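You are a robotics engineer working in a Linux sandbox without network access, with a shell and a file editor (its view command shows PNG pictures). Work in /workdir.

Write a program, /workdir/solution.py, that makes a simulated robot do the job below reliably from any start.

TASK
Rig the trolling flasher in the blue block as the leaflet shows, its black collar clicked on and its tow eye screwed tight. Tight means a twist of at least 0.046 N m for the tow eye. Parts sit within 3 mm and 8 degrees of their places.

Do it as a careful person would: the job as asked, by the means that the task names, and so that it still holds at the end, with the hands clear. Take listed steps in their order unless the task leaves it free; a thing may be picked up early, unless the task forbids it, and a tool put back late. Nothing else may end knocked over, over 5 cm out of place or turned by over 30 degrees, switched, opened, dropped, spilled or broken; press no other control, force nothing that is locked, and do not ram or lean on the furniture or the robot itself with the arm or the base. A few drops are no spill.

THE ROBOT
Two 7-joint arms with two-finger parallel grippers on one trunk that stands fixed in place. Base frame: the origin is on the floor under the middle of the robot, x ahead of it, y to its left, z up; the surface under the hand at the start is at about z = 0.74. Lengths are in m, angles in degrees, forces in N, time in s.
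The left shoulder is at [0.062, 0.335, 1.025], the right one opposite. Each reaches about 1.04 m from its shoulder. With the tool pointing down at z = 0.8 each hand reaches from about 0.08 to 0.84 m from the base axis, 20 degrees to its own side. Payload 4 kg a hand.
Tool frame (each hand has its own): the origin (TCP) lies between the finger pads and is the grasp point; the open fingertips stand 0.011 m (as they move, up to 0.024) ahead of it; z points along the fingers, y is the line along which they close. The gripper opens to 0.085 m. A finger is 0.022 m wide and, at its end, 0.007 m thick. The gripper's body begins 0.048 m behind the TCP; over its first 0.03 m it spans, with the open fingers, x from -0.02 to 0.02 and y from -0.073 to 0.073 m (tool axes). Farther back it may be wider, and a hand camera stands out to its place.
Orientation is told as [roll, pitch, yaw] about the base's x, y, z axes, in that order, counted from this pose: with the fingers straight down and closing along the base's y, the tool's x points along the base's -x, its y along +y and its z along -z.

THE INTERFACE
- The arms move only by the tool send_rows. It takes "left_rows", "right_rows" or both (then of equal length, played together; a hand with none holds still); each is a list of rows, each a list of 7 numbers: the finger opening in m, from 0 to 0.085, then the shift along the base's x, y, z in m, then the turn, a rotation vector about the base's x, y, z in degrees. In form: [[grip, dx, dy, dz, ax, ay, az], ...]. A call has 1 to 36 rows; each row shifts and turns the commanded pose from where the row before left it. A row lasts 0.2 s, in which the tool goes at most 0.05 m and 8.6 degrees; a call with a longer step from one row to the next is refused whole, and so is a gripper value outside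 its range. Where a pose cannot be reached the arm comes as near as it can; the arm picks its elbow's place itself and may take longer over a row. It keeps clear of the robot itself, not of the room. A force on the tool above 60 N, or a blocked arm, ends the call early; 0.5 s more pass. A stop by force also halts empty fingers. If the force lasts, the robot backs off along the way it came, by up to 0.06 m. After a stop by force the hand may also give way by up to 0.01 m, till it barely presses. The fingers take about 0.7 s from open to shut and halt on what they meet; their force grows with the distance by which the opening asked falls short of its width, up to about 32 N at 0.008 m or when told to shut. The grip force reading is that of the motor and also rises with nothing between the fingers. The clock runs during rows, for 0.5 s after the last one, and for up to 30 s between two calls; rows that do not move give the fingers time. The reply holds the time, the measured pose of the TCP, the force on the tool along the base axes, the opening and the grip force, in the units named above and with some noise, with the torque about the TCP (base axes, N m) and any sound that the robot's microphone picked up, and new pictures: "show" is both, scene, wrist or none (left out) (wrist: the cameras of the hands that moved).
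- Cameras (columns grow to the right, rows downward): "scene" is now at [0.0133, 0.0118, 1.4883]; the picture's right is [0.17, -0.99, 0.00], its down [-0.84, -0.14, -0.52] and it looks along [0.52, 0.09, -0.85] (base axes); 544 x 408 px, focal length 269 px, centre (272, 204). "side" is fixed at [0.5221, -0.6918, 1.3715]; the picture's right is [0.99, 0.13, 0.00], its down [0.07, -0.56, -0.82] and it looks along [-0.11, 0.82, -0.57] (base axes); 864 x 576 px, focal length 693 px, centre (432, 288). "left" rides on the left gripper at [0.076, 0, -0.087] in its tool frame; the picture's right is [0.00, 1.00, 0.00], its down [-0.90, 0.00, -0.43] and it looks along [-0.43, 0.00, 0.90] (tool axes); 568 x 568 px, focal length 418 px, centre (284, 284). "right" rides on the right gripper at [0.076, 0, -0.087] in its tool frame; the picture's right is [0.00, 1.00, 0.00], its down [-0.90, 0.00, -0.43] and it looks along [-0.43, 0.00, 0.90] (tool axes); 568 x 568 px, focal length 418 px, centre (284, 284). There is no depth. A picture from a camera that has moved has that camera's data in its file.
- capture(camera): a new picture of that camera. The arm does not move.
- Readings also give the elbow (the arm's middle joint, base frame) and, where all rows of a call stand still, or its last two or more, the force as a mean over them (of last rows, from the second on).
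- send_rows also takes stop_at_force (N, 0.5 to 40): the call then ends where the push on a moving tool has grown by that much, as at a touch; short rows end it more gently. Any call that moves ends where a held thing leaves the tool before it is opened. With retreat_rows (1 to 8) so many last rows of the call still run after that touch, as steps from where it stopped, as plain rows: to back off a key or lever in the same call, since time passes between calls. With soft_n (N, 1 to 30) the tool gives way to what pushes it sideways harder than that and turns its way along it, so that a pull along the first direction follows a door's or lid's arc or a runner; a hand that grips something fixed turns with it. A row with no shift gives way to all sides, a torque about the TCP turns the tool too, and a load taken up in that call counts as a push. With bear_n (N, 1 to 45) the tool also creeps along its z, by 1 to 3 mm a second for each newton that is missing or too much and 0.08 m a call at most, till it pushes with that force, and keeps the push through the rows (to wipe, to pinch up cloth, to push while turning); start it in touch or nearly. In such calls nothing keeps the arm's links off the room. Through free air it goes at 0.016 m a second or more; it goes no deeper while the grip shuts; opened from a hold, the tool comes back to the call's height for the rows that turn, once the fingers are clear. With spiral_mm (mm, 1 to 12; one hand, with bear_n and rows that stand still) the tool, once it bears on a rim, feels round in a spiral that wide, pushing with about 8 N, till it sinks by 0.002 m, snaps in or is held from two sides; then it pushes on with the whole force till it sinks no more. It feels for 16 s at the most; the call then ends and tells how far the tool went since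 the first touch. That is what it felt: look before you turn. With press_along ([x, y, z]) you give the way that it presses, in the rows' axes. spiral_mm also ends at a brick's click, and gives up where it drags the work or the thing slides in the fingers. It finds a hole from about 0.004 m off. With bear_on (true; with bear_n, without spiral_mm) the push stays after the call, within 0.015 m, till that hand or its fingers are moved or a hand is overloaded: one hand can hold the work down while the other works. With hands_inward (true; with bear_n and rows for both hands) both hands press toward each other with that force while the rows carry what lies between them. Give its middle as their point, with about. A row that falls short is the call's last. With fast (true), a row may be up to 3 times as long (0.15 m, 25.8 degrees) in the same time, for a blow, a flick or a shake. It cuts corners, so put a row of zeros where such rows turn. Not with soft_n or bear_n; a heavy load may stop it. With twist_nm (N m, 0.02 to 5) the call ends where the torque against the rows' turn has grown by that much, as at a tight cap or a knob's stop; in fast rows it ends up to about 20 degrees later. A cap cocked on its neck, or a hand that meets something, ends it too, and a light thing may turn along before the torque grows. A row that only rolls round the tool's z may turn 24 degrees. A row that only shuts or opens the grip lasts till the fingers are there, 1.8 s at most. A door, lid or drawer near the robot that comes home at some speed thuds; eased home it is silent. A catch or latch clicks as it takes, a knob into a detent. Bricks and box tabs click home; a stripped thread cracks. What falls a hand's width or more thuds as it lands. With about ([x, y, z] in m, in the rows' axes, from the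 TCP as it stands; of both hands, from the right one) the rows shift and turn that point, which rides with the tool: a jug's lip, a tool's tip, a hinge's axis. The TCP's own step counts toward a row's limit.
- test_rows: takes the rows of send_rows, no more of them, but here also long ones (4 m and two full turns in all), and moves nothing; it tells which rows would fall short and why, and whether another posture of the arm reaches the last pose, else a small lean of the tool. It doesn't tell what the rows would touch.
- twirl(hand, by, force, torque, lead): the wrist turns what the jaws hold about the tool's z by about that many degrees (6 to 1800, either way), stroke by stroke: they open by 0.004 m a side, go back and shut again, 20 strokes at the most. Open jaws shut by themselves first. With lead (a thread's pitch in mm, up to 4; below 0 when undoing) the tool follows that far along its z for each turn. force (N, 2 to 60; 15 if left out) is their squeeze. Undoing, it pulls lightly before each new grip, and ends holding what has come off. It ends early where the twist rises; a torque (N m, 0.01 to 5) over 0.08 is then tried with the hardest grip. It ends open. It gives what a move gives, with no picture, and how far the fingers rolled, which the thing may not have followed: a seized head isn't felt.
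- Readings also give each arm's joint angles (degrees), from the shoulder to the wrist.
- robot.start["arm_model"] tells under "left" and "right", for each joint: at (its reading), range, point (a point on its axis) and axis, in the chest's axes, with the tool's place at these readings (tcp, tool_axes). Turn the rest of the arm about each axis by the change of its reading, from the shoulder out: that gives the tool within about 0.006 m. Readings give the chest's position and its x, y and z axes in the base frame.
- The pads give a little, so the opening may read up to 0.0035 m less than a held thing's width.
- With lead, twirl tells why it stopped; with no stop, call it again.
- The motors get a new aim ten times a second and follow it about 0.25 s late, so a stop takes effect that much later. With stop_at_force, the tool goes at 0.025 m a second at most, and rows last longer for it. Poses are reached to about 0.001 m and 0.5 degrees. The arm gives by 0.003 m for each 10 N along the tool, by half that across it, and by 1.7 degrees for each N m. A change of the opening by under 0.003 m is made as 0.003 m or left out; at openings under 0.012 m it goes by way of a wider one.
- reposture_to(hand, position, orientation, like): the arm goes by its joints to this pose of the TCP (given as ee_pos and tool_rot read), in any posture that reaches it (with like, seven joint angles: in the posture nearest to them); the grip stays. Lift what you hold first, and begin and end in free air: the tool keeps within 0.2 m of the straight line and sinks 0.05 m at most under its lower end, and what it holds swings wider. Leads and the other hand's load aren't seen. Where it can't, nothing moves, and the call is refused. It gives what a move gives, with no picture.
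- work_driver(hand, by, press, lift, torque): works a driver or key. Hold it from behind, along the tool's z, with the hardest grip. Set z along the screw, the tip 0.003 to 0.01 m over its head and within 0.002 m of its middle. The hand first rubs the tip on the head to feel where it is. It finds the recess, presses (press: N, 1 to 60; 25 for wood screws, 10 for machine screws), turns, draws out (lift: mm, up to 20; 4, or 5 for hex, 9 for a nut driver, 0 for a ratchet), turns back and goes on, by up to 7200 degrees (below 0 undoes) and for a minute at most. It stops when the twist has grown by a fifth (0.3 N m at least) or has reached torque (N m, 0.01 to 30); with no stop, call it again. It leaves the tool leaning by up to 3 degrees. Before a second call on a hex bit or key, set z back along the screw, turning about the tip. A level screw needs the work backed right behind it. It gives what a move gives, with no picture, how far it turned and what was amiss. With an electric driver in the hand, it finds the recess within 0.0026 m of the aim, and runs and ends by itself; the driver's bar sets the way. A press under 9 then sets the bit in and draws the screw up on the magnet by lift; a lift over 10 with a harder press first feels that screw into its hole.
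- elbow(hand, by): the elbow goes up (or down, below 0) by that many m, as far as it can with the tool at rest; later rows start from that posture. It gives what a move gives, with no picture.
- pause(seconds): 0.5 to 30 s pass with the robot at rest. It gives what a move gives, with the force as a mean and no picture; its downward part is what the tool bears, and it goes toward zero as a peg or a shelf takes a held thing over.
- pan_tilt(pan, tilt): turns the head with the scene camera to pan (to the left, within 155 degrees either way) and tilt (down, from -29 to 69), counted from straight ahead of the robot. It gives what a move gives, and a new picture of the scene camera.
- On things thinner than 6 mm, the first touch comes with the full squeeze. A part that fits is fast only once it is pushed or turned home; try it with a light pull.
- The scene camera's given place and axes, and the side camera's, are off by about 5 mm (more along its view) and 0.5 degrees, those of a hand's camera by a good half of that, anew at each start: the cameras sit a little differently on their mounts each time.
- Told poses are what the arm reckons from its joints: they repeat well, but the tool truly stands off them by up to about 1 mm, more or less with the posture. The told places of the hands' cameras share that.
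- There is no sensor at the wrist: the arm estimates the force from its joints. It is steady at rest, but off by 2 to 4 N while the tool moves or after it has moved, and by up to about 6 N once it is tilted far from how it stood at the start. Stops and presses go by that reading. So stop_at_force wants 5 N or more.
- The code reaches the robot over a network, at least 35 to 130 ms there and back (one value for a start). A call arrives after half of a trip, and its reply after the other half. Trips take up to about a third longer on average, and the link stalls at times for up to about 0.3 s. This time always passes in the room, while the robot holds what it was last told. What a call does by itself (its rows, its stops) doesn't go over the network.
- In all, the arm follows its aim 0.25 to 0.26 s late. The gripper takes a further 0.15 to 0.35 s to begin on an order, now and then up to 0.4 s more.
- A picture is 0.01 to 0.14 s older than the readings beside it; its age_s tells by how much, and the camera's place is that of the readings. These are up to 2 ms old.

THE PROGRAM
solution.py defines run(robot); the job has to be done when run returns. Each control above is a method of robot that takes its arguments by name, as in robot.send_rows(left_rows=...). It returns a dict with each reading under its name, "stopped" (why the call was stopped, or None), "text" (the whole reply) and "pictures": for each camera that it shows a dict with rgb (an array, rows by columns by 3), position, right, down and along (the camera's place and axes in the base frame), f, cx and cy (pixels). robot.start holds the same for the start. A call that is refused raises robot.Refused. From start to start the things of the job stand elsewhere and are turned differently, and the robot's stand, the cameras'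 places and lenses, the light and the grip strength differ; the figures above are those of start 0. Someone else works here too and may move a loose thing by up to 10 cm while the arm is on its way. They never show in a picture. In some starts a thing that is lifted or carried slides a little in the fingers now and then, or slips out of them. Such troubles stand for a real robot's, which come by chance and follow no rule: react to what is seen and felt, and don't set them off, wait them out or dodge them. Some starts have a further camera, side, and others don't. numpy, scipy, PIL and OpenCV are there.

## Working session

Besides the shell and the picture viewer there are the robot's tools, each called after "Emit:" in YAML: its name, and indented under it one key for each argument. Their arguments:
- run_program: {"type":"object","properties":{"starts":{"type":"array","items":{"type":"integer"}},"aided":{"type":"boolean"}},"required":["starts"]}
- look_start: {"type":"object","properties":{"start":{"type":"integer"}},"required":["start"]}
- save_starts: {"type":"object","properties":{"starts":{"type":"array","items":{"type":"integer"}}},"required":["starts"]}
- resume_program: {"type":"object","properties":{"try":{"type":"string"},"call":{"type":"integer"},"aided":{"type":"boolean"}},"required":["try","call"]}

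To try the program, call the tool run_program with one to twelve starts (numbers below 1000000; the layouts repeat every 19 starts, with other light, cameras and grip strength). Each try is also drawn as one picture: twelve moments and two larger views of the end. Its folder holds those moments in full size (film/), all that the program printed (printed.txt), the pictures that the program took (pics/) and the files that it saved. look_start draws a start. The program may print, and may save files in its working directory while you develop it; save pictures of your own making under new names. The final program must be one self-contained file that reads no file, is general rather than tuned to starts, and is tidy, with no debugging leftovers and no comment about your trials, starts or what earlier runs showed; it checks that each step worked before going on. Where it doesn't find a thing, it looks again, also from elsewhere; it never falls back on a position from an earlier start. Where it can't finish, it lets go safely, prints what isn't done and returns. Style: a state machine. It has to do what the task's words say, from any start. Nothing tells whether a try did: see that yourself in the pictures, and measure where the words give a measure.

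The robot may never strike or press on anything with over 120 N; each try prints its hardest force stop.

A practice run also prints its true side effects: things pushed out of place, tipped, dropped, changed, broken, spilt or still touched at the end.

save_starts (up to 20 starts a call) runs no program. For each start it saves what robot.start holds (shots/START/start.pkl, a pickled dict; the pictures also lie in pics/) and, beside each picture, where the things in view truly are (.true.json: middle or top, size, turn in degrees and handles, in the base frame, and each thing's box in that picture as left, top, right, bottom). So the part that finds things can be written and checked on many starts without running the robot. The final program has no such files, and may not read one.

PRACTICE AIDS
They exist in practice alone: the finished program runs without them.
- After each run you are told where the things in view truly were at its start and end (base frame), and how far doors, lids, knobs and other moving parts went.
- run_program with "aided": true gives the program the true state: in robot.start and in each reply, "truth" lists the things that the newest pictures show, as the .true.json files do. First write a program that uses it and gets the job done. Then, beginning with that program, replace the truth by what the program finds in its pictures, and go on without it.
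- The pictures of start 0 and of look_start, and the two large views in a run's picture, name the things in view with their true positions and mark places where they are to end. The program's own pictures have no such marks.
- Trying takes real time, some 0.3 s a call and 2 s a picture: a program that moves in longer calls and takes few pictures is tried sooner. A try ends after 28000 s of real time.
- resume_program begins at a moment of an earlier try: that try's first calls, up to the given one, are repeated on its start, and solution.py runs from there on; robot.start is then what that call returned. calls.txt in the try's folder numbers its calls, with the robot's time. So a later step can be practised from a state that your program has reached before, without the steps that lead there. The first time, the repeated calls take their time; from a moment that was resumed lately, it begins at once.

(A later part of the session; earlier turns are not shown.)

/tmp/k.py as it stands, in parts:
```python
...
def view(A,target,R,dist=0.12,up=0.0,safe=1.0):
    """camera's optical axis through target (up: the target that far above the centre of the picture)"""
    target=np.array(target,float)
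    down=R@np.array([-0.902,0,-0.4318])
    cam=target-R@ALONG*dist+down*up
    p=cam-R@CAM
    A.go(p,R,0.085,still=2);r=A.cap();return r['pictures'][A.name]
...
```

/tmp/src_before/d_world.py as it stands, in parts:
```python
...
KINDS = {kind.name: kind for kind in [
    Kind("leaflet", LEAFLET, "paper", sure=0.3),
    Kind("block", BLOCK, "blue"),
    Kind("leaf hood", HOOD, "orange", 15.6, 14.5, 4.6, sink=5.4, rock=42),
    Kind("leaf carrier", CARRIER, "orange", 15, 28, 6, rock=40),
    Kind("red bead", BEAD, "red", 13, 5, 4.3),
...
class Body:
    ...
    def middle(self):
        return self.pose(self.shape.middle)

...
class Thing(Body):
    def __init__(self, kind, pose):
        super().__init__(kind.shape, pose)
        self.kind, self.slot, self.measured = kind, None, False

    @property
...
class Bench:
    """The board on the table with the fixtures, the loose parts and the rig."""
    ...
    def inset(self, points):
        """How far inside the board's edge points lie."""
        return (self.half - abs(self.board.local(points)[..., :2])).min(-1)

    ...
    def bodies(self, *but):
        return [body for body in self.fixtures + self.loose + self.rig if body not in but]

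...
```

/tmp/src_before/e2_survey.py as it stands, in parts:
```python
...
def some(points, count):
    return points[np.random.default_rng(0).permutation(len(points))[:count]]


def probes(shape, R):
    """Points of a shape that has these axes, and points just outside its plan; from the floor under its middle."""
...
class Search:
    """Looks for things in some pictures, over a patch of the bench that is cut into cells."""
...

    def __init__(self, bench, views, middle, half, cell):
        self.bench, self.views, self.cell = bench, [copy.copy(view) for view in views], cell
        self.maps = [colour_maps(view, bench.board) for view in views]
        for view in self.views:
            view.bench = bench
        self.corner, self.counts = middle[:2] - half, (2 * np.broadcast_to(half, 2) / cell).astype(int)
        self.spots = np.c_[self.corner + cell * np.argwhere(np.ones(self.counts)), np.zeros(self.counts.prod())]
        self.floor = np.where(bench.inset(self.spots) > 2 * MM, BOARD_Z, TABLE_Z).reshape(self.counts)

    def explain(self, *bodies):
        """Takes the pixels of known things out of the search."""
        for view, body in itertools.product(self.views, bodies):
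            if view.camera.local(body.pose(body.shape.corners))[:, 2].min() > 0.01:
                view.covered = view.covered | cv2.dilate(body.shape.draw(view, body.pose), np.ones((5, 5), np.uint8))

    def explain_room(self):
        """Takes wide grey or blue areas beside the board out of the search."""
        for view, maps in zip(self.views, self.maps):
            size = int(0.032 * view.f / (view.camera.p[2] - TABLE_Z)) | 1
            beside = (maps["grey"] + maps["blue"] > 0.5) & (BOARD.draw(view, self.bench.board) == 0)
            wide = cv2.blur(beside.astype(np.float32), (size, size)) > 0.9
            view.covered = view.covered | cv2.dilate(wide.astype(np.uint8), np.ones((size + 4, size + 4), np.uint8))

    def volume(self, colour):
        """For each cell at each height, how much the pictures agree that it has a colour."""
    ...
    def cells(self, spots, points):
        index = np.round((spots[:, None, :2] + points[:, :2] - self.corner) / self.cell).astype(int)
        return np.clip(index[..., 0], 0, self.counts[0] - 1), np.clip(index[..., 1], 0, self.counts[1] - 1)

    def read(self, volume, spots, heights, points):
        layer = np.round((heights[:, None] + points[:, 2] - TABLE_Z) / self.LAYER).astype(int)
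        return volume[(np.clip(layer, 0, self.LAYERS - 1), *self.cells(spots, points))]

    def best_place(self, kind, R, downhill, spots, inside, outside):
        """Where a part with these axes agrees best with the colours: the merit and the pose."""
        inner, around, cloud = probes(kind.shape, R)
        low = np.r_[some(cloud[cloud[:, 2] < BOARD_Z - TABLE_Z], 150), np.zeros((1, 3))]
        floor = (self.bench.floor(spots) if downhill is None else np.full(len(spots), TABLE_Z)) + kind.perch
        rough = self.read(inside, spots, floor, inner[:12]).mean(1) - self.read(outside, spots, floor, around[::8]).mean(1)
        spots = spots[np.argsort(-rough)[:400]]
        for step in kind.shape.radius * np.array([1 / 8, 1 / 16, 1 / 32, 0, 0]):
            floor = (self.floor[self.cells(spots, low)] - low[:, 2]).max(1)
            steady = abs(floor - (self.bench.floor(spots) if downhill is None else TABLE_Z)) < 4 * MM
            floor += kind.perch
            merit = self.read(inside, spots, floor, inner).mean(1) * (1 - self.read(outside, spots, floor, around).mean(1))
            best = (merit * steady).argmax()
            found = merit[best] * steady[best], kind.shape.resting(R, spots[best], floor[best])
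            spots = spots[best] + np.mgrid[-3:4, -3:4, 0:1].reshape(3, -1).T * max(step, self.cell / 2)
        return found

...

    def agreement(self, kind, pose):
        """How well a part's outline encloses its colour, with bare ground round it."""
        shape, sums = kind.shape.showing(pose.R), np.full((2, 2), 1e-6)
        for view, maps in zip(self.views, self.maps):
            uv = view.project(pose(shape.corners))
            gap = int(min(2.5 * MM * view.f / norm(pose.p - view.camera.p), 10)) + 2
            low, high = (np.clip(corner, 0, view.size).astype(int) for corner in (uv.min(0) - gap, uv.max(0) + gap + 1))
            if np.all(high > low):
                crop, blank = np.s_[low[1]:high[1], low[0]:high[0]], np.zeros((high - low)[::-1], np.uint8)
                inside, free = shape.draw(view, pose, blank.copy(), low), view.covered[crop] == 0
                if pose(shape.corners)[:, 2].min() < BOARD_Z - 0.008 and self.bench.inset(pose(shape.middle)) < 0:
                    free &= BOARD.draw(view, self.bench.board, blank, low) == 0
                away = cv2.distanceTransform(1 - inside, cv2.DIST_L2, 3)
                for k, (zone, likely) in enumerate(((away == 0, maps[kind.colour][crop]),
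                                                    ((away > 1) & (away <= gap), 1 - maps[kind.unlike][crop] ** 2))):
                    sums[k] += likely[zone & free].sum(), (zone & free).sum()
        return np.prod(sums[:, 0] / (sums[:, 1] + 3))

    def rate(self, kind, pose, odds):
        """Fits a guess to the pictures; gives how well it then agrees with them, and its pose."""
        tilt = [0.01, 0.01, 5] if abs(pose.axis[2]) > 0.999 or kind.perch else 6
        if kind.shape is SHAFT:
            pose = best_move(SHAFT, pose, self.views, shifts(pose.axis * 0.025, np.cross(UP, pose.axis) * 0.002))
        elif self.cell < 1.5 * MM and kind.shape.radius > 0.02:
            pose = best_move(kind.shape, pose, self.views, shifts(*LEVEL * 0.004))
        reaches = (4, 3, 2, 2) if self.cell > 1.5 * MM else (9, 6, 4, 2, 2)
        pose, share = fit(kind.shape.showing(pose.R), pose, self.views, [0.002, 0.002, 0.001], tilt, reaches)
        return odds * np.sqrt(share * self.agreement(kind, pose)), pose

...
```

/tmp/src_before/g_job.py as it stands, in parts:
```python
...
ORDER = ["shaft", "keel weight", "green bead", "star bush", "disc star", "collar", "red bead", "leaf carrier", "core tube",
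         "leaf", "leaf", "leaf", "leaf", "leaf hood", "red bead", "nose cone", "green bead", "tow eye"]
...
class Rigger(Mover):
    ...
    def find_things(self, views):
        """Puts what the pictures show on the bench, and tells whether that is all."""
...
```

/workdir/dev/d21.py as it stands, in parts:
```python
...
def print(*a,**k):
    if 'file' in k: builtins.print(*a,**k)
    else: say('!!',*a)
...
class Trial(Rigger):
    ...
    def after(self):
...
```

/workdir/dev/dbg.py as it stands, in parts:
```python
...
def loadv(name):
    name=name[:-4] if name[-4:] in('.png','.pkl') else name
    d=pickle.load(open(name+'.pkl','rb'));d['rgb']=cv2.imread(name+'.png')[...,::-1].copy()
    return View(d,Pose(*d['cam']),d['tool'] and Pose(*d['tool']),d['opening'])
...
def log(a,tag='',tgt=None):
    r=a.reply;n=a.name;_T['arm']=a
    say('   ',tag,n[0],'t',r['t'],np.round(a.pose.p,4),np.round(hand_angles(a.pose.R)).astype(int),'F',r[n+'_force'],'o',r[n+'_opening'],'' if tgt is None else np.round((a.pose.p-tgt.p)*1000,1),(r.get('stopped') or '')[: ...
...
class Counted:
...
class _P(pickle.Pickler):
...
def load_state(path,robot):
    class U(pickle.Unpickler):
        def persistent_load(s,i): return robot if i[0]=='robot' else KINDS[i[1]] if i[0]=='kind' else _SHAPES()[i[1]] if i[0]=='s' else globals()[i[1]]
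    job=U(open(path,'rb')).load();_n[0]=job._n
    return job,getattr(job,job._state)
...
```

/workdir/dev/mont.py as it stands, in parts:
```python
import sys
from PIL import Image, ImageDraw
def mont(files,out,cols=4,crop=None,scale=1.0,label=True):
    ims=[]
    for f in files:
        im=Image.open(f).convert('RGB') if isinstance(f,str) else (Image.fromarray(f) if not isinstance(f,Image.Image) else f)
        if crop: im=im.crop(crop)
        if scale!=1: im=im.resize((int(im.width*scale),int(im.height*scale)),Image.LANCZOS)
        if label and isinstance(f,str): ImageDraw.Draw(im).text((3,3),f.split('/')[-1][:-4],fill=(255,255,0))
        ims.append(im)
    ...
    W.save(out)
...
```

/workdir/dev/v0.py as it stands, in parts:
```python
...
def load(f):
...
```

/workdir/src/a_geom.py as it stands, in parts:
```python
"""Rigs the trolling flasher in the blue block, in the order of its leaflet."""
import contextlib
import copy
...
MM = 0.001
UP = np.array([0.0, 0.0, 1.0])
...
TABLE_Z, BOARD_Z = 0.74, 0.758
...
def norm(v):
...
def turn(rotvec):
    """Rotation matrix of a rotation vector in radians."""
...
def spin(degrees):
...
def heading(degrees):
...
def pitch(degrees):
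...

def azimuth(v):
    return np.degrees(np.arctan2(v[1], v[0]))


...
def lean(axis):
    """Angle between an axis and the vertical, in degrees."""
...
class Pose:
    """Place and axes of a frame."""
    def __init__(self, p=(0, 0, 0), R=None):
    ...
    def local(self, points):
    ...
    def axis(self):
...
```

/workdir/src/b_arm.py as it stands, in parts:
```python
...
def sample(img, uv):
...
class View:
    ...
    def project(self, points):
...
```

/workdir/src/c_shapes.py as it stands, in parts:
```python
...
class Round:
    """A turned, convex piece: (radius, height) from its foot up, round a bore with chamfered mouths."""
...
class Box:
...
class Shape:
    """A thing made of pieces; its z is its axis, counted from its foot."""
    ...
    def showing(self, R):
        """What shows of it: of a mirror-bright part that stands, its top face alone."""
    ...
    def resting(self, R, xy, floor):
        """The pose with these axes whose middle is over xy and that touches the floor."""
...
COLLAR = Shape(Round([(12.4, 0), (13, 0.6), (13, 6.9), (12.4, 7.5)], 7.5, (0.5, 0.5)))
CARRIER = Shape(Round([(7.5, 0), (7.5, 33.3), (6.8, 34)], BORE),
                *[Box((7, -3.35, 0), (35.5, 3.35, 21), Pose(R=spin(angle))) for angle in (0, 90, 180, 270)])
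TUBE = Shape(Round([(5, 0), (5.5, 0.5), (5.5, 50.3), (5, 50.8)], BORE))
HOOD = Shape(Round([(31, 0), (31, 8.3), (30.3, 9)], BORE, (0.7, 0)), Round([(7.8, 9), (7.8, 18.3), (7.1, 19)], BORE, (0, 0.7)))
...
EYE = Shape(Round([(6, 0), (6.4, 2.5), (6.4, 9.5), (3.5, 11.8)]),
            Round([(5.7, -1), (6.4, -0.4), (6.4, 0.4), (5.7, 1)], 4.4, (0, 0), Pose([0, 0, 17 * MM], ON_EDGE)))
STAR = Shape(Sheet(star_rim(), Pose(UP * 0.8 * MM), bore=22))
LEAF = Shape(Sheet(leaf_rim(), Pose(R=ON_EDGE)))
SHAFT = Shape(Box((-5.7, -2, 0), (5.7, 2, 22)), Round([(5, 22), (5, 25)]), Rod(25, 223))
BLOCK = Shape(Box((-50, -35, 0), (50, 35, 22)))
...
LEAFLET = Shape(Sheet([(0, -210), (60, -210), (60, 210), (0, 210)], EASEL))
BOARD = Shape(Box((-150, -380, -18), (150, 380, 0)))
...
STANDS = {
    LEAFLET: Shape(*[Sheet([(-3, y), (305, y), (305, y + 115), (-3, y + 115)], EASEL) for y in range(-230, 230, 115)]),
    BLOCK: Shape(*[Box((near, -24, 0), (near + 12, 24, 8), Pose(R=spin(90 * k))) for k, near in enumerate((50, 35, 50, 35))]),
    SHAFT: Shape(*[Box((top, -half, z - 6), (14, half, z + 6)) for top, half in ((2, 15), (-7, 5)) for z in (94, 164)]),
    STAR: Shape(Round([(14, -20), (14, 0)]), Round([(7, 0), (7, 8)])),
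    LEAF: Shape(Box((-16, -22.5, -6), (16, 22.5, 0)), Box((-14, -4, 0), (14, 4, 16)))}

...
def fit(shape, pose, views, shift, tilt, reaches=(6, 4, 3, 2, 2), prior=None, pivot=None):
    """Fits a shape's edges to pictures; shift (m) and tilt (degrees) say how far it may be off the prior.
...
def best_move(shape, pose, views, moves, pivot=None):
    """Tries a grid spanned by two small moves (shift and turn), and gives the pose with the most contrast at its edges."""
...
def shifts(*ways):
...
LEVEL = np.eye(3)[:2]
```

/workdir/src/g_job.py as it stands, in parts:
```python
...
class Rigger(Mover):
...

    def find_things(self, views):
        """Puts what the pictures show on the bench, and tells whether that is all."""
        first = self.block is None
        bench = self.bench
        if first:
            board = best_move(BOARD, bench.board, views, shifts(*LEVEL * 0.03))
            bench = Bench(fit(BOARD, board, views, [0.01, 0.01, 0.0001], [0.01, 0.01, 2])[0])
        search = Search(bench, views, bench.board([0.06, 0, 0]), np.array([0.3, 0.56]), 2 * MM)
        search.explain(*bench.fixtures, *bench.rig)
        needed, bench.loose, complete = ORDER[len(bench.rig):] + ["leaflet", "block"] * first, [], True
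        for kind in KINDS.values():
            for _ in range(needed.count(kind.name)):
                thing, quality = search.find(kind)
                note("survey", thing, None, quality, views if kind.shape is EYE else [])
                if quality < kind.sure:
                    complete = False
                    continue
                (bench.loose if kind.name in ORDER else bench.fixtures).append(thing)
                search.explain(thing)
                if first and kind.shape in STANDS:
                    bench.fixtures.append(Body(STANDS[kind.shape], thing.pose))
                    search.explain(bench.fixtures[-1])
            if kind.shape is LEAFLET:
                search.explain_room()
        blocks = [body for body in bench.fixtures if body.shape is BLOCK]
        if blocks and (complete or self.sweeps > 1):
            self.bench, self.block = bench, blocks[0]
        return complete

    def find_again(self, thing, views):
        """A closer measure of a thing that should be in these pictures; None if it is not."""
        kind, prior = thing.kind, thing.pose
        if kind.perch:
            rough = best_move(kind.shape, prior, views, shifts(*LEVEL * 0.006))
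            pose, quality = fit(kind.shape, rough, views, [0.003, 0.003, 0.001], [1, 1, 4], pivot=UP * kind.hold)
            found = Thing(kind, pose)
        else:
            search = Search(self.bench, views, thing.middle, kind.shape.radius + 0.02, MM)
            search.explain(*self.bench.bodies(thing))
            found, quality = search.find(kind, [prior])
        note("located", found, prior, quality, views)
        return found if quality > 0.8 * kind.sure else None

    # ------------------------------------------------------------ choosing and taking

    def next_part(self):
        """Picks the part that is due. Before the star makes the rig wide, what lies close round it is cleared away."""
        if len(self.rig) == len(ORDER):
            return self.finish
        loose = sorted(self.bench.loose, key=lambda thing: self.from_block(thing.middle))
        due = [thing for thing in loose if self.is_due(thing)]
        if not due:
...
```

```bash
cd /workdir; ls runs/019_start27/v191* runs/019_start28/v1[0-2]*leaf.png | tr '\n' ' '; grep -B6 -A3 "leaf slipped" runs/019_start2[78]/log.txt runs/020_start32/log.txt | cut -c1-200 | sed 's/runs.//; s/.log.txt//' | grep -v survey; python3 dev/mont.py runs/019_start27/v191a*.png runs/019_start27/v200a*.png runs/019_start28/v123a*.png -c 3 -s 0.8
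```

```text
runs/019_start27/v191a_located_leaf.fit runs/019_start27/v191a_located_leaf.pkl runs/019_start27/v191a_located_leaf.png runs/019_start27/v191b_located_leaf.fit runs/019_start27/v191b_located_leaf.pkl runs/019_start27/v191b_located_leaf.png runs/019_start28/v113a_located_leaf.png runs/019_start28/v113b_located_leaf.png runs/019_start28/v114a_held_leaf.png runs/019_start28/v116a_over_leaf.png runs/019_start28/v117a_rigged_leaf.png runs/019_start28/v118a_located_leaf.png runs/019_start28/v118b_located_leaf.png runs/019_start28/v119a_held_leaf.png runs/019_start28/v121a_over_leaf.png runs/019_start28/v122a_rigged_leaf.png runs/019_start28/v123a_located_leaf.png runs/019_start28/v123b_located_leaf.png 019_start27-== ck 543 take 10 leaf t 1350.3
019_start27-    shut r t 1357.2 [ 0.4617 -0.3209  0.8531] [ 0 -8] F [-2.4, -0.1, -0.4] o 0.0013 [ 0.  -0.3  0.3]  
019_start27-#174 held leaf [ 0.0013 -0.      0.0177] lean 171.8 yaw 0.0 d [0. 0. 0.] rot [0. 0. 0.] share 0.000 TRUE err [-0.5 -0.8  0.8] tilt 1 yaw 0.0
019_start27-== ck 548 slot_leaf 10 leaf t 1359.0
019_start27-    [STOP 550] stopped (right hand): the held thing left the tool; the commanded pose is now the measured one [0.0591, 0.3361, 1.4461] [0.198, -0.3179, 1.4219]
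019_start27-    [550 t=1362.7] ['heard: thud']
019_start27:!! Step 11: the leaf slipped from the fingers.
019_start27-== ck 550 recover 10 leaf t 1362.7
--
019_start28-== ck 424 approach 12 leaf t 1035.2
019_start28-== ck 424 take 12 leaf t 1035.2
019_start28-    shut r t 1044.1 [ 0.6104 -0.3607  0.8519] [ 1 -8] F [0.3, -0.9, -1.0] o 0.0012 [-0.4  0.3  0.2]  
019_start28-#137 held leaf [0.0016 0.     0.0175] lean 172.0 yaw 0.1 d [0. 0. 0.] rot [0. 0. 0.] share 0.000 TRUE err [-0.3 -0.1  0.2] tilt 1 yaw 1.0
019_start28-== ck 430 slot_leaf 12 leaf t 1045.9
019_start28-    [STOP 431] stopped in row 1 (right hand): the held thing left the tool; the commanded pose is now the measured one [0.0611, 0.3348, 1.446] [0.3551, -0.3569, 1.324]
019_start28:!! Step 13: the leaf slipped from the fingers.
019_start28-== ck 431 recover 12 leaf t 1047.0
--
020_start32-== ck 326 approach 7 leaf t 1096.9
020_start32-#122 located leaf [ 0.4604 -0.2707  0.8353] lean 0.3 yaw 0.7 d [-2.8 -1.2  1.4] rot [-0.1 -0.2 -1. ] share 0.785 TRUE err [-0.5 -0.7  1.3] tilt 1 yaw 0.0
020_start32-== ck 330 approach 7 leaf t 1104.7
020_start32-== ck 330 take 7 leaf t 1104.7
020_start32-    shut r t 1111.5 [ 0.4615 -0.2705  0.853 ] [ 1 -8] F [0.6, 0.6, 1.4] o 0.0014 [-0.   0.1  0.4]  
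020_start32-    [STOP 335] stopped in row 5 (right hand): the held thing left the tool; the commanded pose is now the measured one [0.061, 0.335, 1.446] [0.257, -0.31, 1.396]
020_start32:!! Step 8: the leaf slipped from the fingers.
020_start32-== ck 335 recover 7 leaf t 1112.7
020_start32-== ck 336 drops 7 leaf t 1114.2
020_start32-== ck 336 approach 7 leaf t 1114.2
```

View /tmp/m.png

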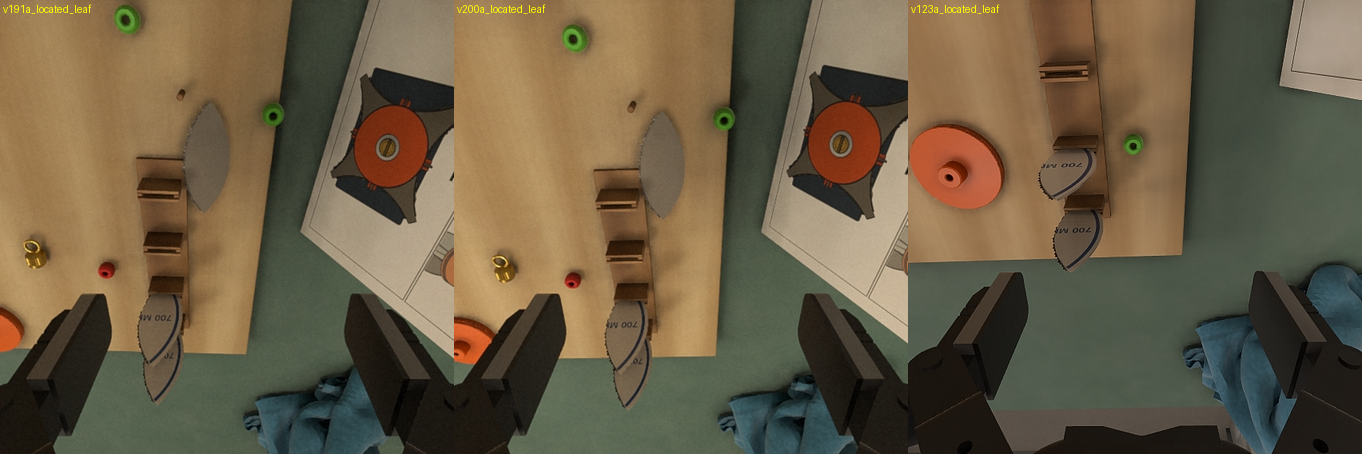

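```bash
cd /workdir; python3 - <<'E'
def sub(f,a,b,n=1):
    s=open(f).read();assert s.count(a)>=1,(f,a);open(f,'w').write(s.replace(a,b) if n==0 else s.replace(a,b,n))
f='src/e2_survey.py'
s=open(f).read()
i=s.index('    def best_place(');j=s.index('    def agreement(')
s=s[:i]+'''    def best_place(self, kind, way, spots, inside, outside):
        """Where a part that lies in a certain way agrees best with the colours: the merit and the pose."""
        inner, around, cloud = probes(kind.shape, way.R)
        low = np.r_[some(cloud[cloud[:, 2] < BOARD_Z - TABLE_Z], 150), np.zeros((1, 3))]

        def ground(spots):
            return self.bench.floor(spots) if way.downhill is None else np.full(len(spots), TABLE_Z)

        floor = ground(spots) + way.lift
        rough = self.read(inside, spots, floor, inner[:12]).mean(1) - self.read(outside, spots, floor, around[::8]).mean(1)
        spots = spots[np.argsort(-rough)[:400]]
        for step in min(kind.shape.radius, 0.064) * np.array([1 / 8, 1 / 16, 1 / 32, 0, 0]):
            floor = (self.floor[self.cells(spots, low)] - low[:, 2]).max(1)
            steady = abs(floor - ground(spots)) < 4 * MM
            floor += way.lift
            merit = self.read(inside, spots, floor, inner).mean(1) * (1 - self.read(outside, spots, floor, around).mean(1))
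            merit *= steady * self.trust(spots)
            best = merit.argmax()
            found = merit[best], kind.shape.resting(way.R, spots[best], floor[best])
            spots = spots[best] + np.mgrid[-3:4, -3:4, 0:1].reshape(3, -1).T * max(step, self.cell / 2)
        return found

    def trust(self, spots):
        """Less for the places where a closer look has shown nothing."""
        return np.prod([1 - 0.4 * (norm((spots - place)[..., :2]) < 0.015) for place in self.misleading], axis=0)

    def guesses(self, kind, fallen):
        """For each way that a part may lie: the merit of its best place, the pose there and the odds of that way."""
        radius, inside, outside = kind.shape.radius, self.volume(kind.colour), self.volume(kind.unlike) ** 2
        layers = int((kind.shape.height + kind.perch) / self.LAYER) + 7
        near = cv2.dilate(inside[:layers].max(0), np.ones((int(min(radius, 0.04) / self.cell) | 1,) * 2)) > 0.5
        spots, found = self.spots[near.ravel()], []
        for way in fallen_ways(kind) if fallen and kind.perch else usual_ways(kind, self.bench.board):
            places = spots[self.bench.inset(spots) > 0.02] if way.lift else spots
            if way.downhill is not None:
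                reach = way.downhill * radius
                places = spots[(self.bench.inset(spots + reach) < 0) & (self.bench.inset(spots - reach) > 0)]
            if len(places):
                found.append((*self.best_place(kind, way, places, inside, outside), way.odds))
        return sorted(found, key=lambda guess: -guess[0] * guess[2])

'''+s[j:]
i=s.index('    def rate(')
s=s[:i]+'''    def rate(self, kind, pose, odds=1.0, loose=False):
        """Fits a guess to the pictures; gives how well it then agrees with them, and its pose.

        A part that is level is kept so, unless it is let loose.
        """
        close = self.cell < 1.5 * MM
        level = not loose and (abs(pose.R[2]).max() if kind.perch else abs(pose.axis[2])) > 0.999
        if kind.shape is SHAFT:
            pose = best_move(SHAFT, pose, self.views, shifts(pose.axis * 0.025, np.cross(UP, pose.axis) * 0.002))
        elif close and kind.shape.radius > 0.02:
            pose = best_move(kind.shape, pose, self.views, shifts(*LEVEL * 0.004))
        shift = np.array([2, 2, 3 if kind.perch and not level else 1]) * MM
        for _ in range(2 if kind.perch and not level else 1):
            pose, share = fit(kind.shape.showing(pose.R), pose, self.views, shift, [0.01, 0.01, 5] if level else 6,
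                              (9, 6, 4, 2, 2) if close else (4, 3, 2, 2))
        return odds * self.trust(pose(kind.shape.middle)) * np.sqrt(share * self.agreement(kind, pose)), pose

    def find(self, kind, fallen=False, known=()):
        """The most likely part of a kind, which may still be at a known pose; and how well it fits the pictures."""
        guesses = self.guesses(kind, fallen)
        count = 60 if self.cell < 1.5 * MM else 30 if fallen else 8
        tries = [(pose, odds) for k, (merit, pose, odds) in enumerate(guesses)
                 if merit > 0.6 * guesses[0][0] and (k < count or odds == 1 and k < 3 * count)]
        rated = [self.rate(kind, *each) for each in tries + [(pose, 0.95) for pose in known]]
        if not rated:
            return None, 0.0
        quality, pose = max(rated, key=lambda each: each[0])
        if fallen:
            quality, pose = max((quality, pose), self.rate(kind, pose, 0.9, loose=True), key=lambda each: each[0])
        return Thing(kind, pose, fallen), quality


# A way to lie: the part's axes, how likely that is, how high something holds it up, and where it leans off the board.
Way = collections.namedtuple("Way", "R odds lift downhill", defaults=(1, 0.0, None))


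def usual_ways(kind, board):
    """The ways a part may be found: on its stand if it has one, else on its foot, on its side or leaning."""
    shape = kind.shape
    if shape is SHAFT:
        return [Way(spin(board.yaw + yaw) @ pitch(90), lift=kind.perch) for yaw in range(0, 360, 90)]
    yaws = {STAR: range(0, 90, 6), CARRIER: range(0, 90, 9), EYE: range(0, 180, 45), BLOCK: (0, 90),
            LEAFLET: range(-30, 31, 2)}.get(shape, (0,))
    upright = [spin(board.yaw + yaw) for yaw in yaws]
    ways = [Way(R, lift=kind.perch) for R in upright]
    if shape not in (STAR, BLOCK, LEAF, LEAFLET):
        rolls = {EYE: {90: 0.99, 45: 0.9, 135: 0.9, 0: 0.9}, CARRIER: {45: 0.9}}.get(shape, {0: 0.9})
        step = 5 if shape is TUBE else 15
        for yaw, roll in itertools.product(range(0, 180 if kind.reversible else 360, step), rolls):
            ways.append(Way(spin(yaw) @ pitch(kind.lying) @ spin(roll), rolls[roll]))
    if shape in (CARRIER, HOOD, COLLAR):
        for side, angle, R in itertools.product(board.yaw + np.arange(0, 360, 90), (15, 25, 35), upright):
            ways.append(Way(tipped(side, angle) @ R, 0.95, downhill=heading(side)))
    return ways


def fallen_ways(kind):
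    """The ways a part that belongs on a stand may lie once it has been dropped."""
    if kind.shape is SHAFT:
        return [Way(spin(yaw) @ pitch(angle), lift=lift * MM)
                for yaw in range(0, 360, 2) for angle, lift in ((90, 0), (90, 8), (90, 22), (83, 0), (97, 0))]
    if kind.shape is STAR:
        ways = [Way(spin(yaw), lift=lift) for yaw in range(0, 90, 6) for lift in (0, kind.perch)]
        return ways + [Way(tipped(side, angle) @ spin(yaw), 0.9, lift * MM) for yaw in range(0, 90, 10)
                       for side in range(0, 360, 45) for angle, lift in ((12, 0), (24, 0), (15, 10))]
    ways = [Way(spin(yaw) @ pitch(90) @ spin(roll), odds, lift * MM) for yaw in range(0, 180, 9)
            for roll, lift, odds in ((90, 0, 1), (90, 21, 0.9), (0, 0, 0.9), (30, 0, 0.9), (60, 0, 0.9), (120, 0, 0.9), (150, 0, 0.9))]
    return ways + [Way(spin(yaw) @ pitch(angle) @ spin(90), 0.9) for yaw in range(0, 360, 12) for angle in (75, 55, 30)]


def read_leaf(pose, views):
    """Turns a leaf's frame so that x is toward its smooth edge and y is its printed face.

    That face has a stripe along the smooth edge; from the other face the jagged edge looks rough.
    """
    angles, radii = np.radians(np.linspace(-32, 32, 130)), 59.4 - np.array([[-0.5], [0.5], [3.6], [8]])
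    stripe, rough = np.zeros(2), np.zeros(2)
    for k, side in enumerate((1, -1)):
        points = pose(np.dstack([side * (radii * np.cos(angles) - 43.9), 0 * radii * angles, 40 + radii * np.sin(angles)]) * MM)
        red = np.concatenate([np.log(sample(view.rgb, view.project(points))[..., 0] + 6.0) for view in views], axis=1)
        stripe[k], rough[k] = np.median(red[3] - red[2]), np.median(abs(red[:2, 4:] - red[:2, :-4]).max(0))
    printed = stripe.max() > 0.25
    x = np.array([1, -1])[stripe.argmax() if printed else rough.argmin()]
    y = np.sign(pose.local(views[0].camera.p)[1]) * (1 if printed else -1)
    return pose @ Pose(LEAF.middle, np.diag([x, y, x * y])) @ Pose(-LEAF.middle)
'''
s=s.replace('''    def __init__(self, bench, views, middle, half, cell):
        self.bench, self.views, self.cell = bench, [copy.copy(view) for view in views], cell
''','''    def __init__(self, bench, views, middle, half, cell, misleading=()):
        self.bench, self.views, self.cell = bench, [copy.copy(view) for view in views], cell
        self.misleading = misleading
''')
open(f,'w').write(s)
f='src/a_geom.py'
sub(f,'import contextlib','import collections\nimport contextlib')
sub(f,'''def azimuth(v):''','''def tipped(az, degrees):
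    """The turn that leans the vertical toward az."""
    return turn(heading(az + 90) * np.radians(degrees))


def azimuth(v):''')
f='src/d_world.py'
sub(f,'''    def __init__(self, kind, pose):
        super().__init__(kind.shape, pose)
        self.kind, self.slot, self.measured = kind, None, False
''','''    def __init__(self, kind, pose, fallen=False):
        super().__init__(kind.shape, pose)
        self.kind, self.fallen, self.slot, self.measured = kind, fallen, None, False

    @property
    def perched(self):
        return self.kind.perch > 0 and not self.fallen
''')
sub('src/c_shapes.py',"    LEAF: Shape(Box((-16","    TUBE: Shape(Round([(2.2, 0), (2.2, 12)])),\n    LEAF: Shape(Box((-16")
E
cat > dev/tflat.py <<'E'
"""survey of dropped things (run 021)"""
exec(open('/workdir/dev/env.py').read())
import time
class R: pass
NAMES={'green rig bead':'green bead','red rig bead':'red bead','rotor leaf':'leaf','flasher shaft':'shaft','star collar':'collar'}
for N in sys.argv[1:]:
    d='/workdir/runs/021_start'+N;T,n=pickle.load(open(d+'/after.pkl','rb'));V=[loadv(d+'/s%d'%i) for i in range(n)]
    job,_=load_state(sorted(glob.glob(d+'/ck_*.st'))[1],R());t0=time.time();ims=[]
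    for t in job.bench.loose: t.fallen=False
    job.misleading=[]
    def note(tag,th,prior,q,views):
        if th is None: print('none');return
        k=th.kind.name;tr=[t for t in T if NAMES.get(t['name'],t['name'])==k];e=''
        if tr: t=min(tr,key=lambda t:norm(t['centre']-th.middle));e='%s tilt %d yaw %d'%(np.round((th.middle-t['centre'])/MM,1),t['tilt'],t['yaw'])
        if tag=='survey':
            print('%-13s q %.2f'%(k,q),np.round(th.middle,3),'lean %.0f az %.0f ny %.0f'%(lean(th.pose.axis),azimuth(th.pose.axis),lean(th.pose.R[:,1])),e,'%.0fs'%(time.time()-t0),flush=True)
        elif q>.3 and (not tr or norm(th.middle-t['centre'])>.003): print('   kept',k,'%.2f'%q,e)
    print('==',N,job.find_things(V))
    job.robot=Counted.__new__(Counted);_P(open('/workdir/dev/drop%s.st'%N,'wb')).dump(job.bench)
E
python3 - <<'E'
f='/workdir/src/g_job.py'
s=open(f).read()
i=s.index('    def find_things(');j=s.index('    # ------------------------------------------------------------ choosing and taking')
s=s[:i]+'''    def find_things(self, views):
        """Puts what the pictures show on the bench, and tells whether that is all and beyond doubt."""
        first, bench = self.block is None, self.bench
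        if first:
            board = best_move(BOARD, bench.board, views, shifts(*LEVEL * 0.03))
            bench = Bench(fit(BOARD, board, views, [0.01, 0.01, 0.0001], [0.01, 0.01, 2])[0])
        search = Search(bench, views, bench.board([0.06, 0, 0]), np.array([0.3, 0.56]), 2 * MM, self.misleading)
        search.explain(*bench.rig, *[body for body in bench.fixtures if body.shape in (LEAFLET, STANDS[LEAFLET])])
        bench.loose = [thing for thing in bench.loose if self.still_there(search, thing)]
        search.explain(*bench.loose)
        needed, complete = ORDER[len(bench.rig):] + ["leaflet", "block"] * first, True
        for kind in KINDS.values():
            for _ in range(needed.count(kind.name) - sum(thing.kind is kind for thing in bench.loose)):
                thing, quality = search.find(kind) if first else self.find_lost(search, kind)
                note("survey", thing, None, quality, views if kind.shape is EYE or not first else [])
                complete &= quality > kind.sure
                if quality > (1 if first else 0.6) * kind.sure:
                    (bench.loose if kind.name in ORDER else bench.fixtures).append(thing)
                    search.explain(thing)
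                    if first and kind.shape in STANDS and thing.stands:
                        bench.fixtures.append(Body(STANDS[kind.shape], thing.pose))
                        search.explain(bench.fixtures[-1])
            if kind.shape is LEAFLET:
                search.explain_room()
        blocks = [body for body in bench.fixtures if body.shape is BLOCK]
        if blocks and (complete or self.sweeps > 1):
            self.bench, self.block = bench, blocks[0]
        return complete

    @staticmethod
    def still_there(search, thing):
        quality, pose = search.rate(thing.kind, thing.pose)
        note("kept", thing, None, quality, [])
        thing.measured = False
        return quality > thing.kind.sure and norm(pose(thing.shape.middle) - thing.middle) < 0.006

    def free_stands(self, shape):
        return [body for body in self.bench.fixtures if body.shape is STANDS.get(shape)
                and not any(thing.perched and thing is not self.arm.load and norm(thing.pose.p - body.pose.p) < 0.015 for thing in self.bench.loose)]

    def find_lost(self, search, kind):
        """A part that is not where it was, and how well it fits the pictures. A leaf may be back in the rack."""
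        options = [search.find(kind, fallen=True)]
        for stand in self.free_stands(LEAF) if kind.shape is LEAF else ():
            quality, pose = search.rate(kind, stand.pose)
            options.append((Thing(kind, pose), quality))
        return max(options, key=lambda option: option[1])

    def find_again(self, thing, views):
        """A closer measure of a thing that should be in these pictures; None if it is not."""
        kind, prior = thing.kind, thing.pose
        if thing.perched:
            rough = best_move(kind.shape, prior, views, shifts(*LEVEL * 0.006))
            pose, quality = fit(kind.shape, rough, views, [0.003, 0.003, 0.001], [1, 1, 4], pivot=UP * kind.hold)
        elif kind.shape is SHAFT:
            pose, quality = fit_fallen_shaft(prior, views)
        else:
            search = Search(self.bench, views, thing.middle, kind.shape.radius + 0.02, MM)
            search.explain(*[body for body in self.bench.bodies(thing) if body.cloud[:, 2].max() > thing.middle[2] + 0.015 or not kind.perch])
            found, quality = search.find(kind, thing.fallen, [prior])
            pose = found.pose
            if kind.shape is LEAF:
                pose = read_leaf(pose, views)
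        note("located", Thing(kind, pose), prior, quality, views)
        return pose if quality > (0.5 if thing.perched else 0.8 * kind.sure) else None

'''+s[j:]
open(f,'w').write(s)
E
(python3 dev/tflat.py 43 44 46 48 > /tmp/f1.txt 2>&1 &) ; timeout 560 python3 dev/tflat.py 49 51 53 56 > /tmp/f2.txt 2>&1; cat /tmp/f1.txt /tmp/f2.txt
```

```text
Traceback (most recent call last):
  File "/workdir/dev/tflat.py", line 8, in <module>
    job,_=load_state(sorted(glob.glob(d+'/ck_*.st'))[1],R());t0=time.time();ims=[]
          ~~~~~~~~~~^^^^^^^^^^^^^^^^^^^^^^^^^^^^^^^^^^^^^^^^
  File "<string>", line 81, in load_state
  File "<string>", line 80, in persistent_load
KeyError: 'Trial'
Traceback (most recent call last):
  File "/workdir/dev/tflat.py", line 8, in <module>
    job,_=load_state(sorted(glob.glob(d+'/ck_*.st'))[1],R());t0=time.time();ims=[]
          ~~~~~~~~~~^^^^^^^^^^^^^^^^^^^^^^^^^^^^^^^^^^^^^^^^
  File "<string>", line 81, in load_state
  File "<string>", line 80, in persistent_load
KeyError: 'Trial'
```

```bash
cd /workdir; python3 - <<'E'
def sub(f,a,b,n=1):
    s=open(f).read();assert s.count(a)>=1,(f,a);open(f,'w').write(s.replace(a,b) if n==0 else s.replace(a,b,n))
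sub('src/c_shapes.py',"    TUBE: Shape(Round([(2.2, 0), (2.2, 12)])),\n","")
sub('src/c_shapes.py',"Box((-14, -4, 0), (14, 4, 16)))}","Box((-14, -4, 0), (14, 4, 16))),\n    TUBE: Shape(Round([(2.2, 0), (2.2, 12)]))}")
sub('src/g_job.py','''        return [body for body in self.bench.fixtures if body.shape is STANDS.get(shape)
                and not any(thing.perched and thing is not self.arm.load and norm(thing.pose.p - body.pose.p) < 0.015 for thing in self.bench.loose)]
''','''        loads = [arm.load for arm in self.arms]
        taken = [thing.pose.p for thing in self.bench.loose if thing.perched and thing not in loads]
        return [body for body in self.bench.fixtures
                if body.shape is STANDS[shape] and all(norm(place - body.pose.p) > 0.015 for place in taken)]
''')
sub('dev/tflat.py','class R: pass','class R: pass\nTrial=Rigger')
E
(python3 dev/tflat.py 43 44 46 48 > /tmp/f1.txt 2>&1 &) ; timeout 560 python3 dev/tflat.py 49 51 53 56 > /tmp/f2.txt 2>&1; sleep 15; cat /tmp/f1.txt /tmp/f2.txt
```

```text
   kept collar 0.70 
   kept keel weight 0.78 [ 0.  -0.4  3. ] tilt 0 yaw 32
   kept tow eye 0.81 
green bead    q 0.77 [ 0.547 -0.009  0.763] lean 0 az -75 ny 90 [0.1 1.7 0.3] tilt 0 yaw 1 3s
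disc star     q 0.69 [0.486 0.227 0.761] lean 0 az 106 ny 90 [-0.7 -0.7  1.8] tilt 0 yaw -106 12s
shaft         q 0.72 [0.412 0.061 0.773] lean 90 az -89 ny 100 [-1.1 -1.8  1.4] tilt 90 yaw -180 39s
core tube     q 0.72 [ 0.544 -0.038  0.764] lean 90 az 7 ny 97 [-0.9  1.3  0.8] tilt 90 yaw -84 41s
leaf          q 0.76 [ 0.473 -0.02   0.76 ] lean 90 az 158 ny 0 [-0.4  1.2  1.1] tilt 90 yaw 68 50s
leaf          q 0.71 [ 0.412 -0.095  0.76 ] lean 90 az 27 ny 0 [-0.6  2.1 -0. ] tilt 89 yaw -64 59s
leaf          q 0.71 [ 0.47  -0.103  0.762] lean 90 az 166 ny 0 [ 0.2  1.5 -0.2] tilt 85 yaw -103 68s
leaf          q 0.88 [ 0.466 -0.119  0.76 ] lean 90 az 31 ny 0 [-0.9  0.8 -1.3] tilt 87 yaw 121 76s
nose cone     q 0.58 [ 0.49  -0.048  0.766] lean 0 az -29 ny 90 [-1.   1.7  0.9] tilt 0 yaw -137 78s
== 43 True
   kept disc star 0.32 [-5.5 -7.9 -4.6] tilt 24 yaw -88
   kept collar 0.65 
   kept tow eye 0.66 
leaf hood     q 0.79 [ 0.357 -0.06   0.766] lean 0 az -114 ny 90 [-1.4 -0.1 -1. ] tilt 0 yaw -92 3s
disc star     q 0.66 [0.494 0.258 0.784] lean 23 az 59 ny 109 [-0.7 -0.   2. ] tilt 24 yaw -88 14s
shaft         q 0.32 [ 0.386 -0.052  0.772] lean 90 az 112 ny 90 [-68.4  -2.6 -12.4] tilt 90 yaw -1 56s
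core tube     q 0.78 [ 0.494 -0.159  0.764] lean 89 az 46 ny 101 [ 0.2 -0.2  0.8] tilt 90 yaw -44 59s
leaf          q 0.82 [ 0.384 -0.229  0.757] lean 90 az 161 ny 0 [-0.4 -0.7 -2.2] tilt 90 yaw -109 70s
leaf          q 0.82 [ 0.453 -0.146  0.758] lean 90 az 34 ny 0 [ 0.3  0.5 -1. ] tilt 90 yaw -57 80s
leaf          q 0.81 [ 0.454 -0.331  0.759] lean 90 az 21 ny 0 [-0.4 -0.9 -0. ] tilt 90 yaw -68 90s
leaf          q 0.76 [ 0.363 -0.     0.757] lean 90 az 119 ny 0 [-1.3  0.6 -1.8] tilt 90 yaw -151 99s
nose cone     q 0.45 [0.455 0.043 0.766] lean 0 az -149 ny 90 [ 39.3 174.6  -0.2] tilt 0 yaw -75 101s
== 44 False
   kept tow eye 0.78 
leaf carrier  q 0.75 [0.448 0.027 0.776] lean 0 az 111 ny 90 [-0.7  0.8  0.6] tilt 0 yaw -91 5s
disc star     q 0.62 [0.396 0.075 0.77 ] lean 8 az 148 ny 95 [0.1 0.  0.8] tilt 10 yaw -81 16s
shaft         q 0.64 [ 0.373 -0.095  0.763] lean 90 az -94 ny 90 [0.4 1.1 0.7] tilt 91 yaw 176 49s
star bush     q 0.41 [ 0.483 -0.159  0.768] lean 0 az -41 ny 90 [ 437.2 -361.6   15.4] tilt 90 yaw 4 51s
collar        q 0.47 [0.392 0.051 0.77 ] lean 95 az 133 ny 90 [ 3.9 -2.9  7.9] tilt 0 yaw -95 52s
core tube     q 0.63 [ 0.495 -0.172  0.764] lean 90 az 131 ny 90 [ 3.5 -3.3  0.5] tilt 90 yaw 39 55s
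leaf          q 0.87 [ 0.332 -0.281  0.758] lean 90 az 109 ny 0 [-1.4  1.1 -0.9] tilt 90 yaw 19 64s
leaf          q 0.84 [ 0.293 -0.158  0.759] lean 90 az 3 ny 0 [0.4 0.9 0.2] tilt 90 yaw -88 74s
leaf          q 0.78 [ 0.426 -0.192  0.762] lean 90 az 20 ny 0 [-0.4  0.9  2.5] tilt 90 yaw -68 82s
leaf          q 0.84 [ 0.395 -0.173  0.76 ] lean 90 az 168 ny 0 [0.5 0.  0.6] tilt 90 yaw 77 91s
== 46 False
   kept collar 0.78 
   kept tow eye 0.78 
leaf hood     q 0.80 [ 0.502 -0.152  0.772] lean 10 az -26 ny 86 [-1.2 -0.1 -0.2] tilt 10 yaw 54 3s
red bead      q 0.66 [ 0.474 -0.142  0.763] lean 0 az 2 ny 90 [-0.8  0.3 -0. ] tilt 0 yaw 171 4s
disc star     q 0.70 [0.54  0.263 0.759] lean 0 az -123 ny 90 [-1.2  1.2 -0.4] tilt 0 yaw -89 14s
shaft         q 0.55 [0.486 0.038 0.77 ] lean 89 az -89 ny 83 [-1.1  0.   0.7] tilt 90 yaw 1 51s
core tube     q 0.81 [ 0.575 -0.025  0.762] lean 89 az 127 ny 92 [-1.4  0.1 -0.6] tilt 90 yaw -143 53s
leaf          q 0.86 [ 0.513 -0.227  0.759] lean 90 az 134 ny 0 [-1.   0.8 -0.2] tilt 90 yaw -135 62s
leaf          q 0.81 [ 0.447 -0.079  0.758] lean 90 az 172 ny 0 [ 0.4  0.1 -0.7] tilt 90 yaw -99 71s
leaf          q 0.90 [ 0.481 -0.016  0.759] lean 90 az 161 ny 0 [-0.6  0.1 -0.2] tilt 90 yaw -109 80s
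   kept collar 0.77 
   kept tow eye 0.63 
leaf hood     q 0.83 [ 0.495 -0.261  0.769] lean 0 az -27 ny 90 [-0.6  0.5  0.7] tilt 1 yaw -46 3s
leaf carrier  q 0.79 [ 0.4   -0.094  0.775] lean 0 az 31 ny 90 [0.3 0.3 0.5] tilt 0 yaw -52 7s
disc star     q 0.69 [0.534 0.042 0.76 ] lean 0 az 1 ny 90 [ 0.4 -0.4  1.2] tilt 0 yaw -90 16s
shaft         q 0.70 [ 0.47  -0.095  0.763] lean 90 az -91 ny 90 [-0.5  0.6  1. ] tilt 91 yaw 0 44s
core tube     q 0.74 [ 0.57  -0.185  0.785] lean 0 az -56 ny 90 [-0.9 -0.   1.9] tilt 0 yaw -32 46s
leaf          q 0.92 [ 0.469 -0.324  0.76 ] lean 90 az 3 ny 0 [-0.7  1.2  1.1] tilt 90 yaw 93 55s
leaf          q 0.84 [ 0.495 -0.174  0.76 ] lean 90 az 156 ny 0 [0.8 0.6 1. ] tilt 90 yaw -115 64s
leaf          q 0.92 [ 0.467 -0.253  0.761] lean 90 az 158 ny 0 [-0.5  1.1  1.8] tilt 90 yaw 68 73s
leaf          q 0.50 [ 0.526 -0.295  0.774] lean 84 az -1 ny 88 [-0.3  0.4  0.9] tilt 84 yaw -1 82s
== 49 True
   kept leaf hood 0.86 [ 0.6 -3.3  0.7] tilt 0 yaw 97
   kept collar 0.75 
   kept tow eye 0.77 
leaf carrier  q 0.67 [0.435 0.058 0.777] lean 5 az 107 ny 95 [-1.2 -1.5 -1.6] tilt 7 yaw -167 5s
disc star     q 0.70 [0.438 0.201 0.758] lean 0 az 30 ny 90 [-0.2 -1.4 -0.8] tilt 0 yaw -90 15s
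shaft         q 0.66 [ 0.372 -0.056  0.763] lean 90 az -89 ny 90 [-1.2 -1.2  0.8] tilt 91 yaw 1 43s
core tube     q 0.78 [ 0.488 -0.103  0.764] lean 91 az 1 ny 97 [-1.4 -1.   1.2] tilt 90 yaw -89 45s
leaf          q 0.86 [ 0.402 -0.155  0.759] lean 90 az 14 ny 0 [-0.1 -0.4  0.2] tilt 90 yaw -78 54s
leaf          q 0.85 [ 0.304 -0.04   0.759] lean 90 az 8 ny 0 [ 0.  -0.3  0. ] tilt 90 yaw -83 63s
leaf          q 0.87 [ 0.307 -0.123  0.759] lean 90 az 7 ny 0 [-0.1 -0.3  0.1] tilt 90 yaw -85 72s
leaf          q 0.62 [ 0.427 -0.108  0.774] lean 95 az 0 ny 93 [-1.5 -0.   0.6] tilt 96 yaw -179 80s
== 51 True
   kept collar 0.71 
   kept tow eye 0.78 
leaf carrier  q 0.67 [0.58  0.01  0.776] lean 0 az 160 ny 90 [-0.2 -0.3 -3.2] tilt 7 yaw -175 6s
disc star     q 0.69 [0.584 0.075 0.757] lean 0 az 86 ny 90 [ 0.5  1.4 -1.7] tilt 0 yaw -95 15s
shaft         q 0.32 [ 0.58  -0.215  0.777] lean 82 az -168 ny 76 [  25.7 -105.5   -6.9] tilt 90 yaw -1 55s
star bush     q 0.80 [0.534 0.065 0.767] lean 0 az 5 ny 90 [-0.1  0.4 -0.4] tilt 0 yaw 59 57s
core tube     q 0.41 [ 0.51  -0.245  0.761] lean 76 az 38 ny 90 [-152.8  -48.3   -1.6] tilt 90 yaw 95 59s
leaf          q 0.84 [ 0.51  -0.227  0.76 ] lean 90 az 58 ny 0 [-0.8  2.6  1. ] tilt 90 yaw -30 68s
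leaf          q 0.84 [ 0.606 -0.228  0.758] lean 90 az 143 ny 0 [ 0.2 -0.2 -0.9] tilt 90 yaw -129 77s
leaf          q 0.69 [ 0.471 -0.118  0.759] lean 90 az 67 ny 0 [-0.9  1.2  0.2] tilt 90 yaw -25 86s
leaf          q 0.78 [ 0.441 -0.119  0.761] lean 90 az 17 ny 0 [-15.8  -1.2   0.6] tilt 88 yaw 85 95s
== 53 False
   kept leaf carrier 0.60 [-1.6  3.7 -1.2] tilt 0 yaw -119
   kept collar 0.77 
   kept tow eye 0.74 
disc star     q 0.68 [0.493 0.299 0.759] lean 0 az 157 ny 90 [0.4 0.  0.1] tilt 0 yaw -79 10s
shaft         q 0.56 [0.434 0.028 0.772] lean 93 az 89 ny 83 [ -0.7 -10.2  -0.2] tilt 87 yaw -173 43s
core tube     q 0.81 [ 0.516 -0.037  0.784] lean 0 az 174 ny 90 [-0.3 -0.5  1. ] tilt 0 yaw -87 46s
leaf          q 0.89 [ 0.439 -0.077  0.759] lean 90 az 14 ny 0 [ 1.   0.2 -0.1] tilt 90 yaw -77 53s
leaf          q 0.83 [0.324 0.014 0.759] lean 90 az 8 ny 0 [-1.4 -0.2 -0.2] tilt 90 yaw -80 61s
leaf          q 0.82 [0.355 0.083 0.758] lean 90 az 123 ny 0 [-1.1  0.4 -1. ] tilt 90 yaw 31 69s
leaf          q 0.63 [0.36  0.03  0.775] lean 100 az 1 ny 90 [ 0.  -1.6  2. ] tilt 96 yaw -180 76s
nose cone     q 0.83 [ 0.435 -0.02   0.766] lean 0 az 137 ny 90 [-0.6 -0.4  0.6] tilt 0 yaw -92 78s
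== 56 True
```

```bash
cd /workdir; cat > /tmp/t2.py <<'E'
exec(open('/workdir/dev/env.py').read())
ims=[]
for N,c in((53,[.663,-.197,.763]),(44,[.454,-.049,.784]),(56,[.435,.038,.772]),(46,[.373,-.096,.762])):
    d='/workdir/runs/021_start%d'%N;V=[loadv(d+'/s%d'%i) for i in range(7)];c=np.array(c)
    V.sort(key=lambda v:norm(v.project(c)-284))
    for v in V[:2]:
        u=v.project(c);h=130;M=np.array([[1.3,0,(h-u[0])*1.3],[0,1.3,(h-u[1])*1.3]]);ims.append(cv2.warpAffine(v.rgb,M,(338,338),flags=cv2.INTER_CUBIC))
mont(ims,'/tmp/m.png',4)
E
python3 /tmp/t2.py
```

```text
(no output)
```

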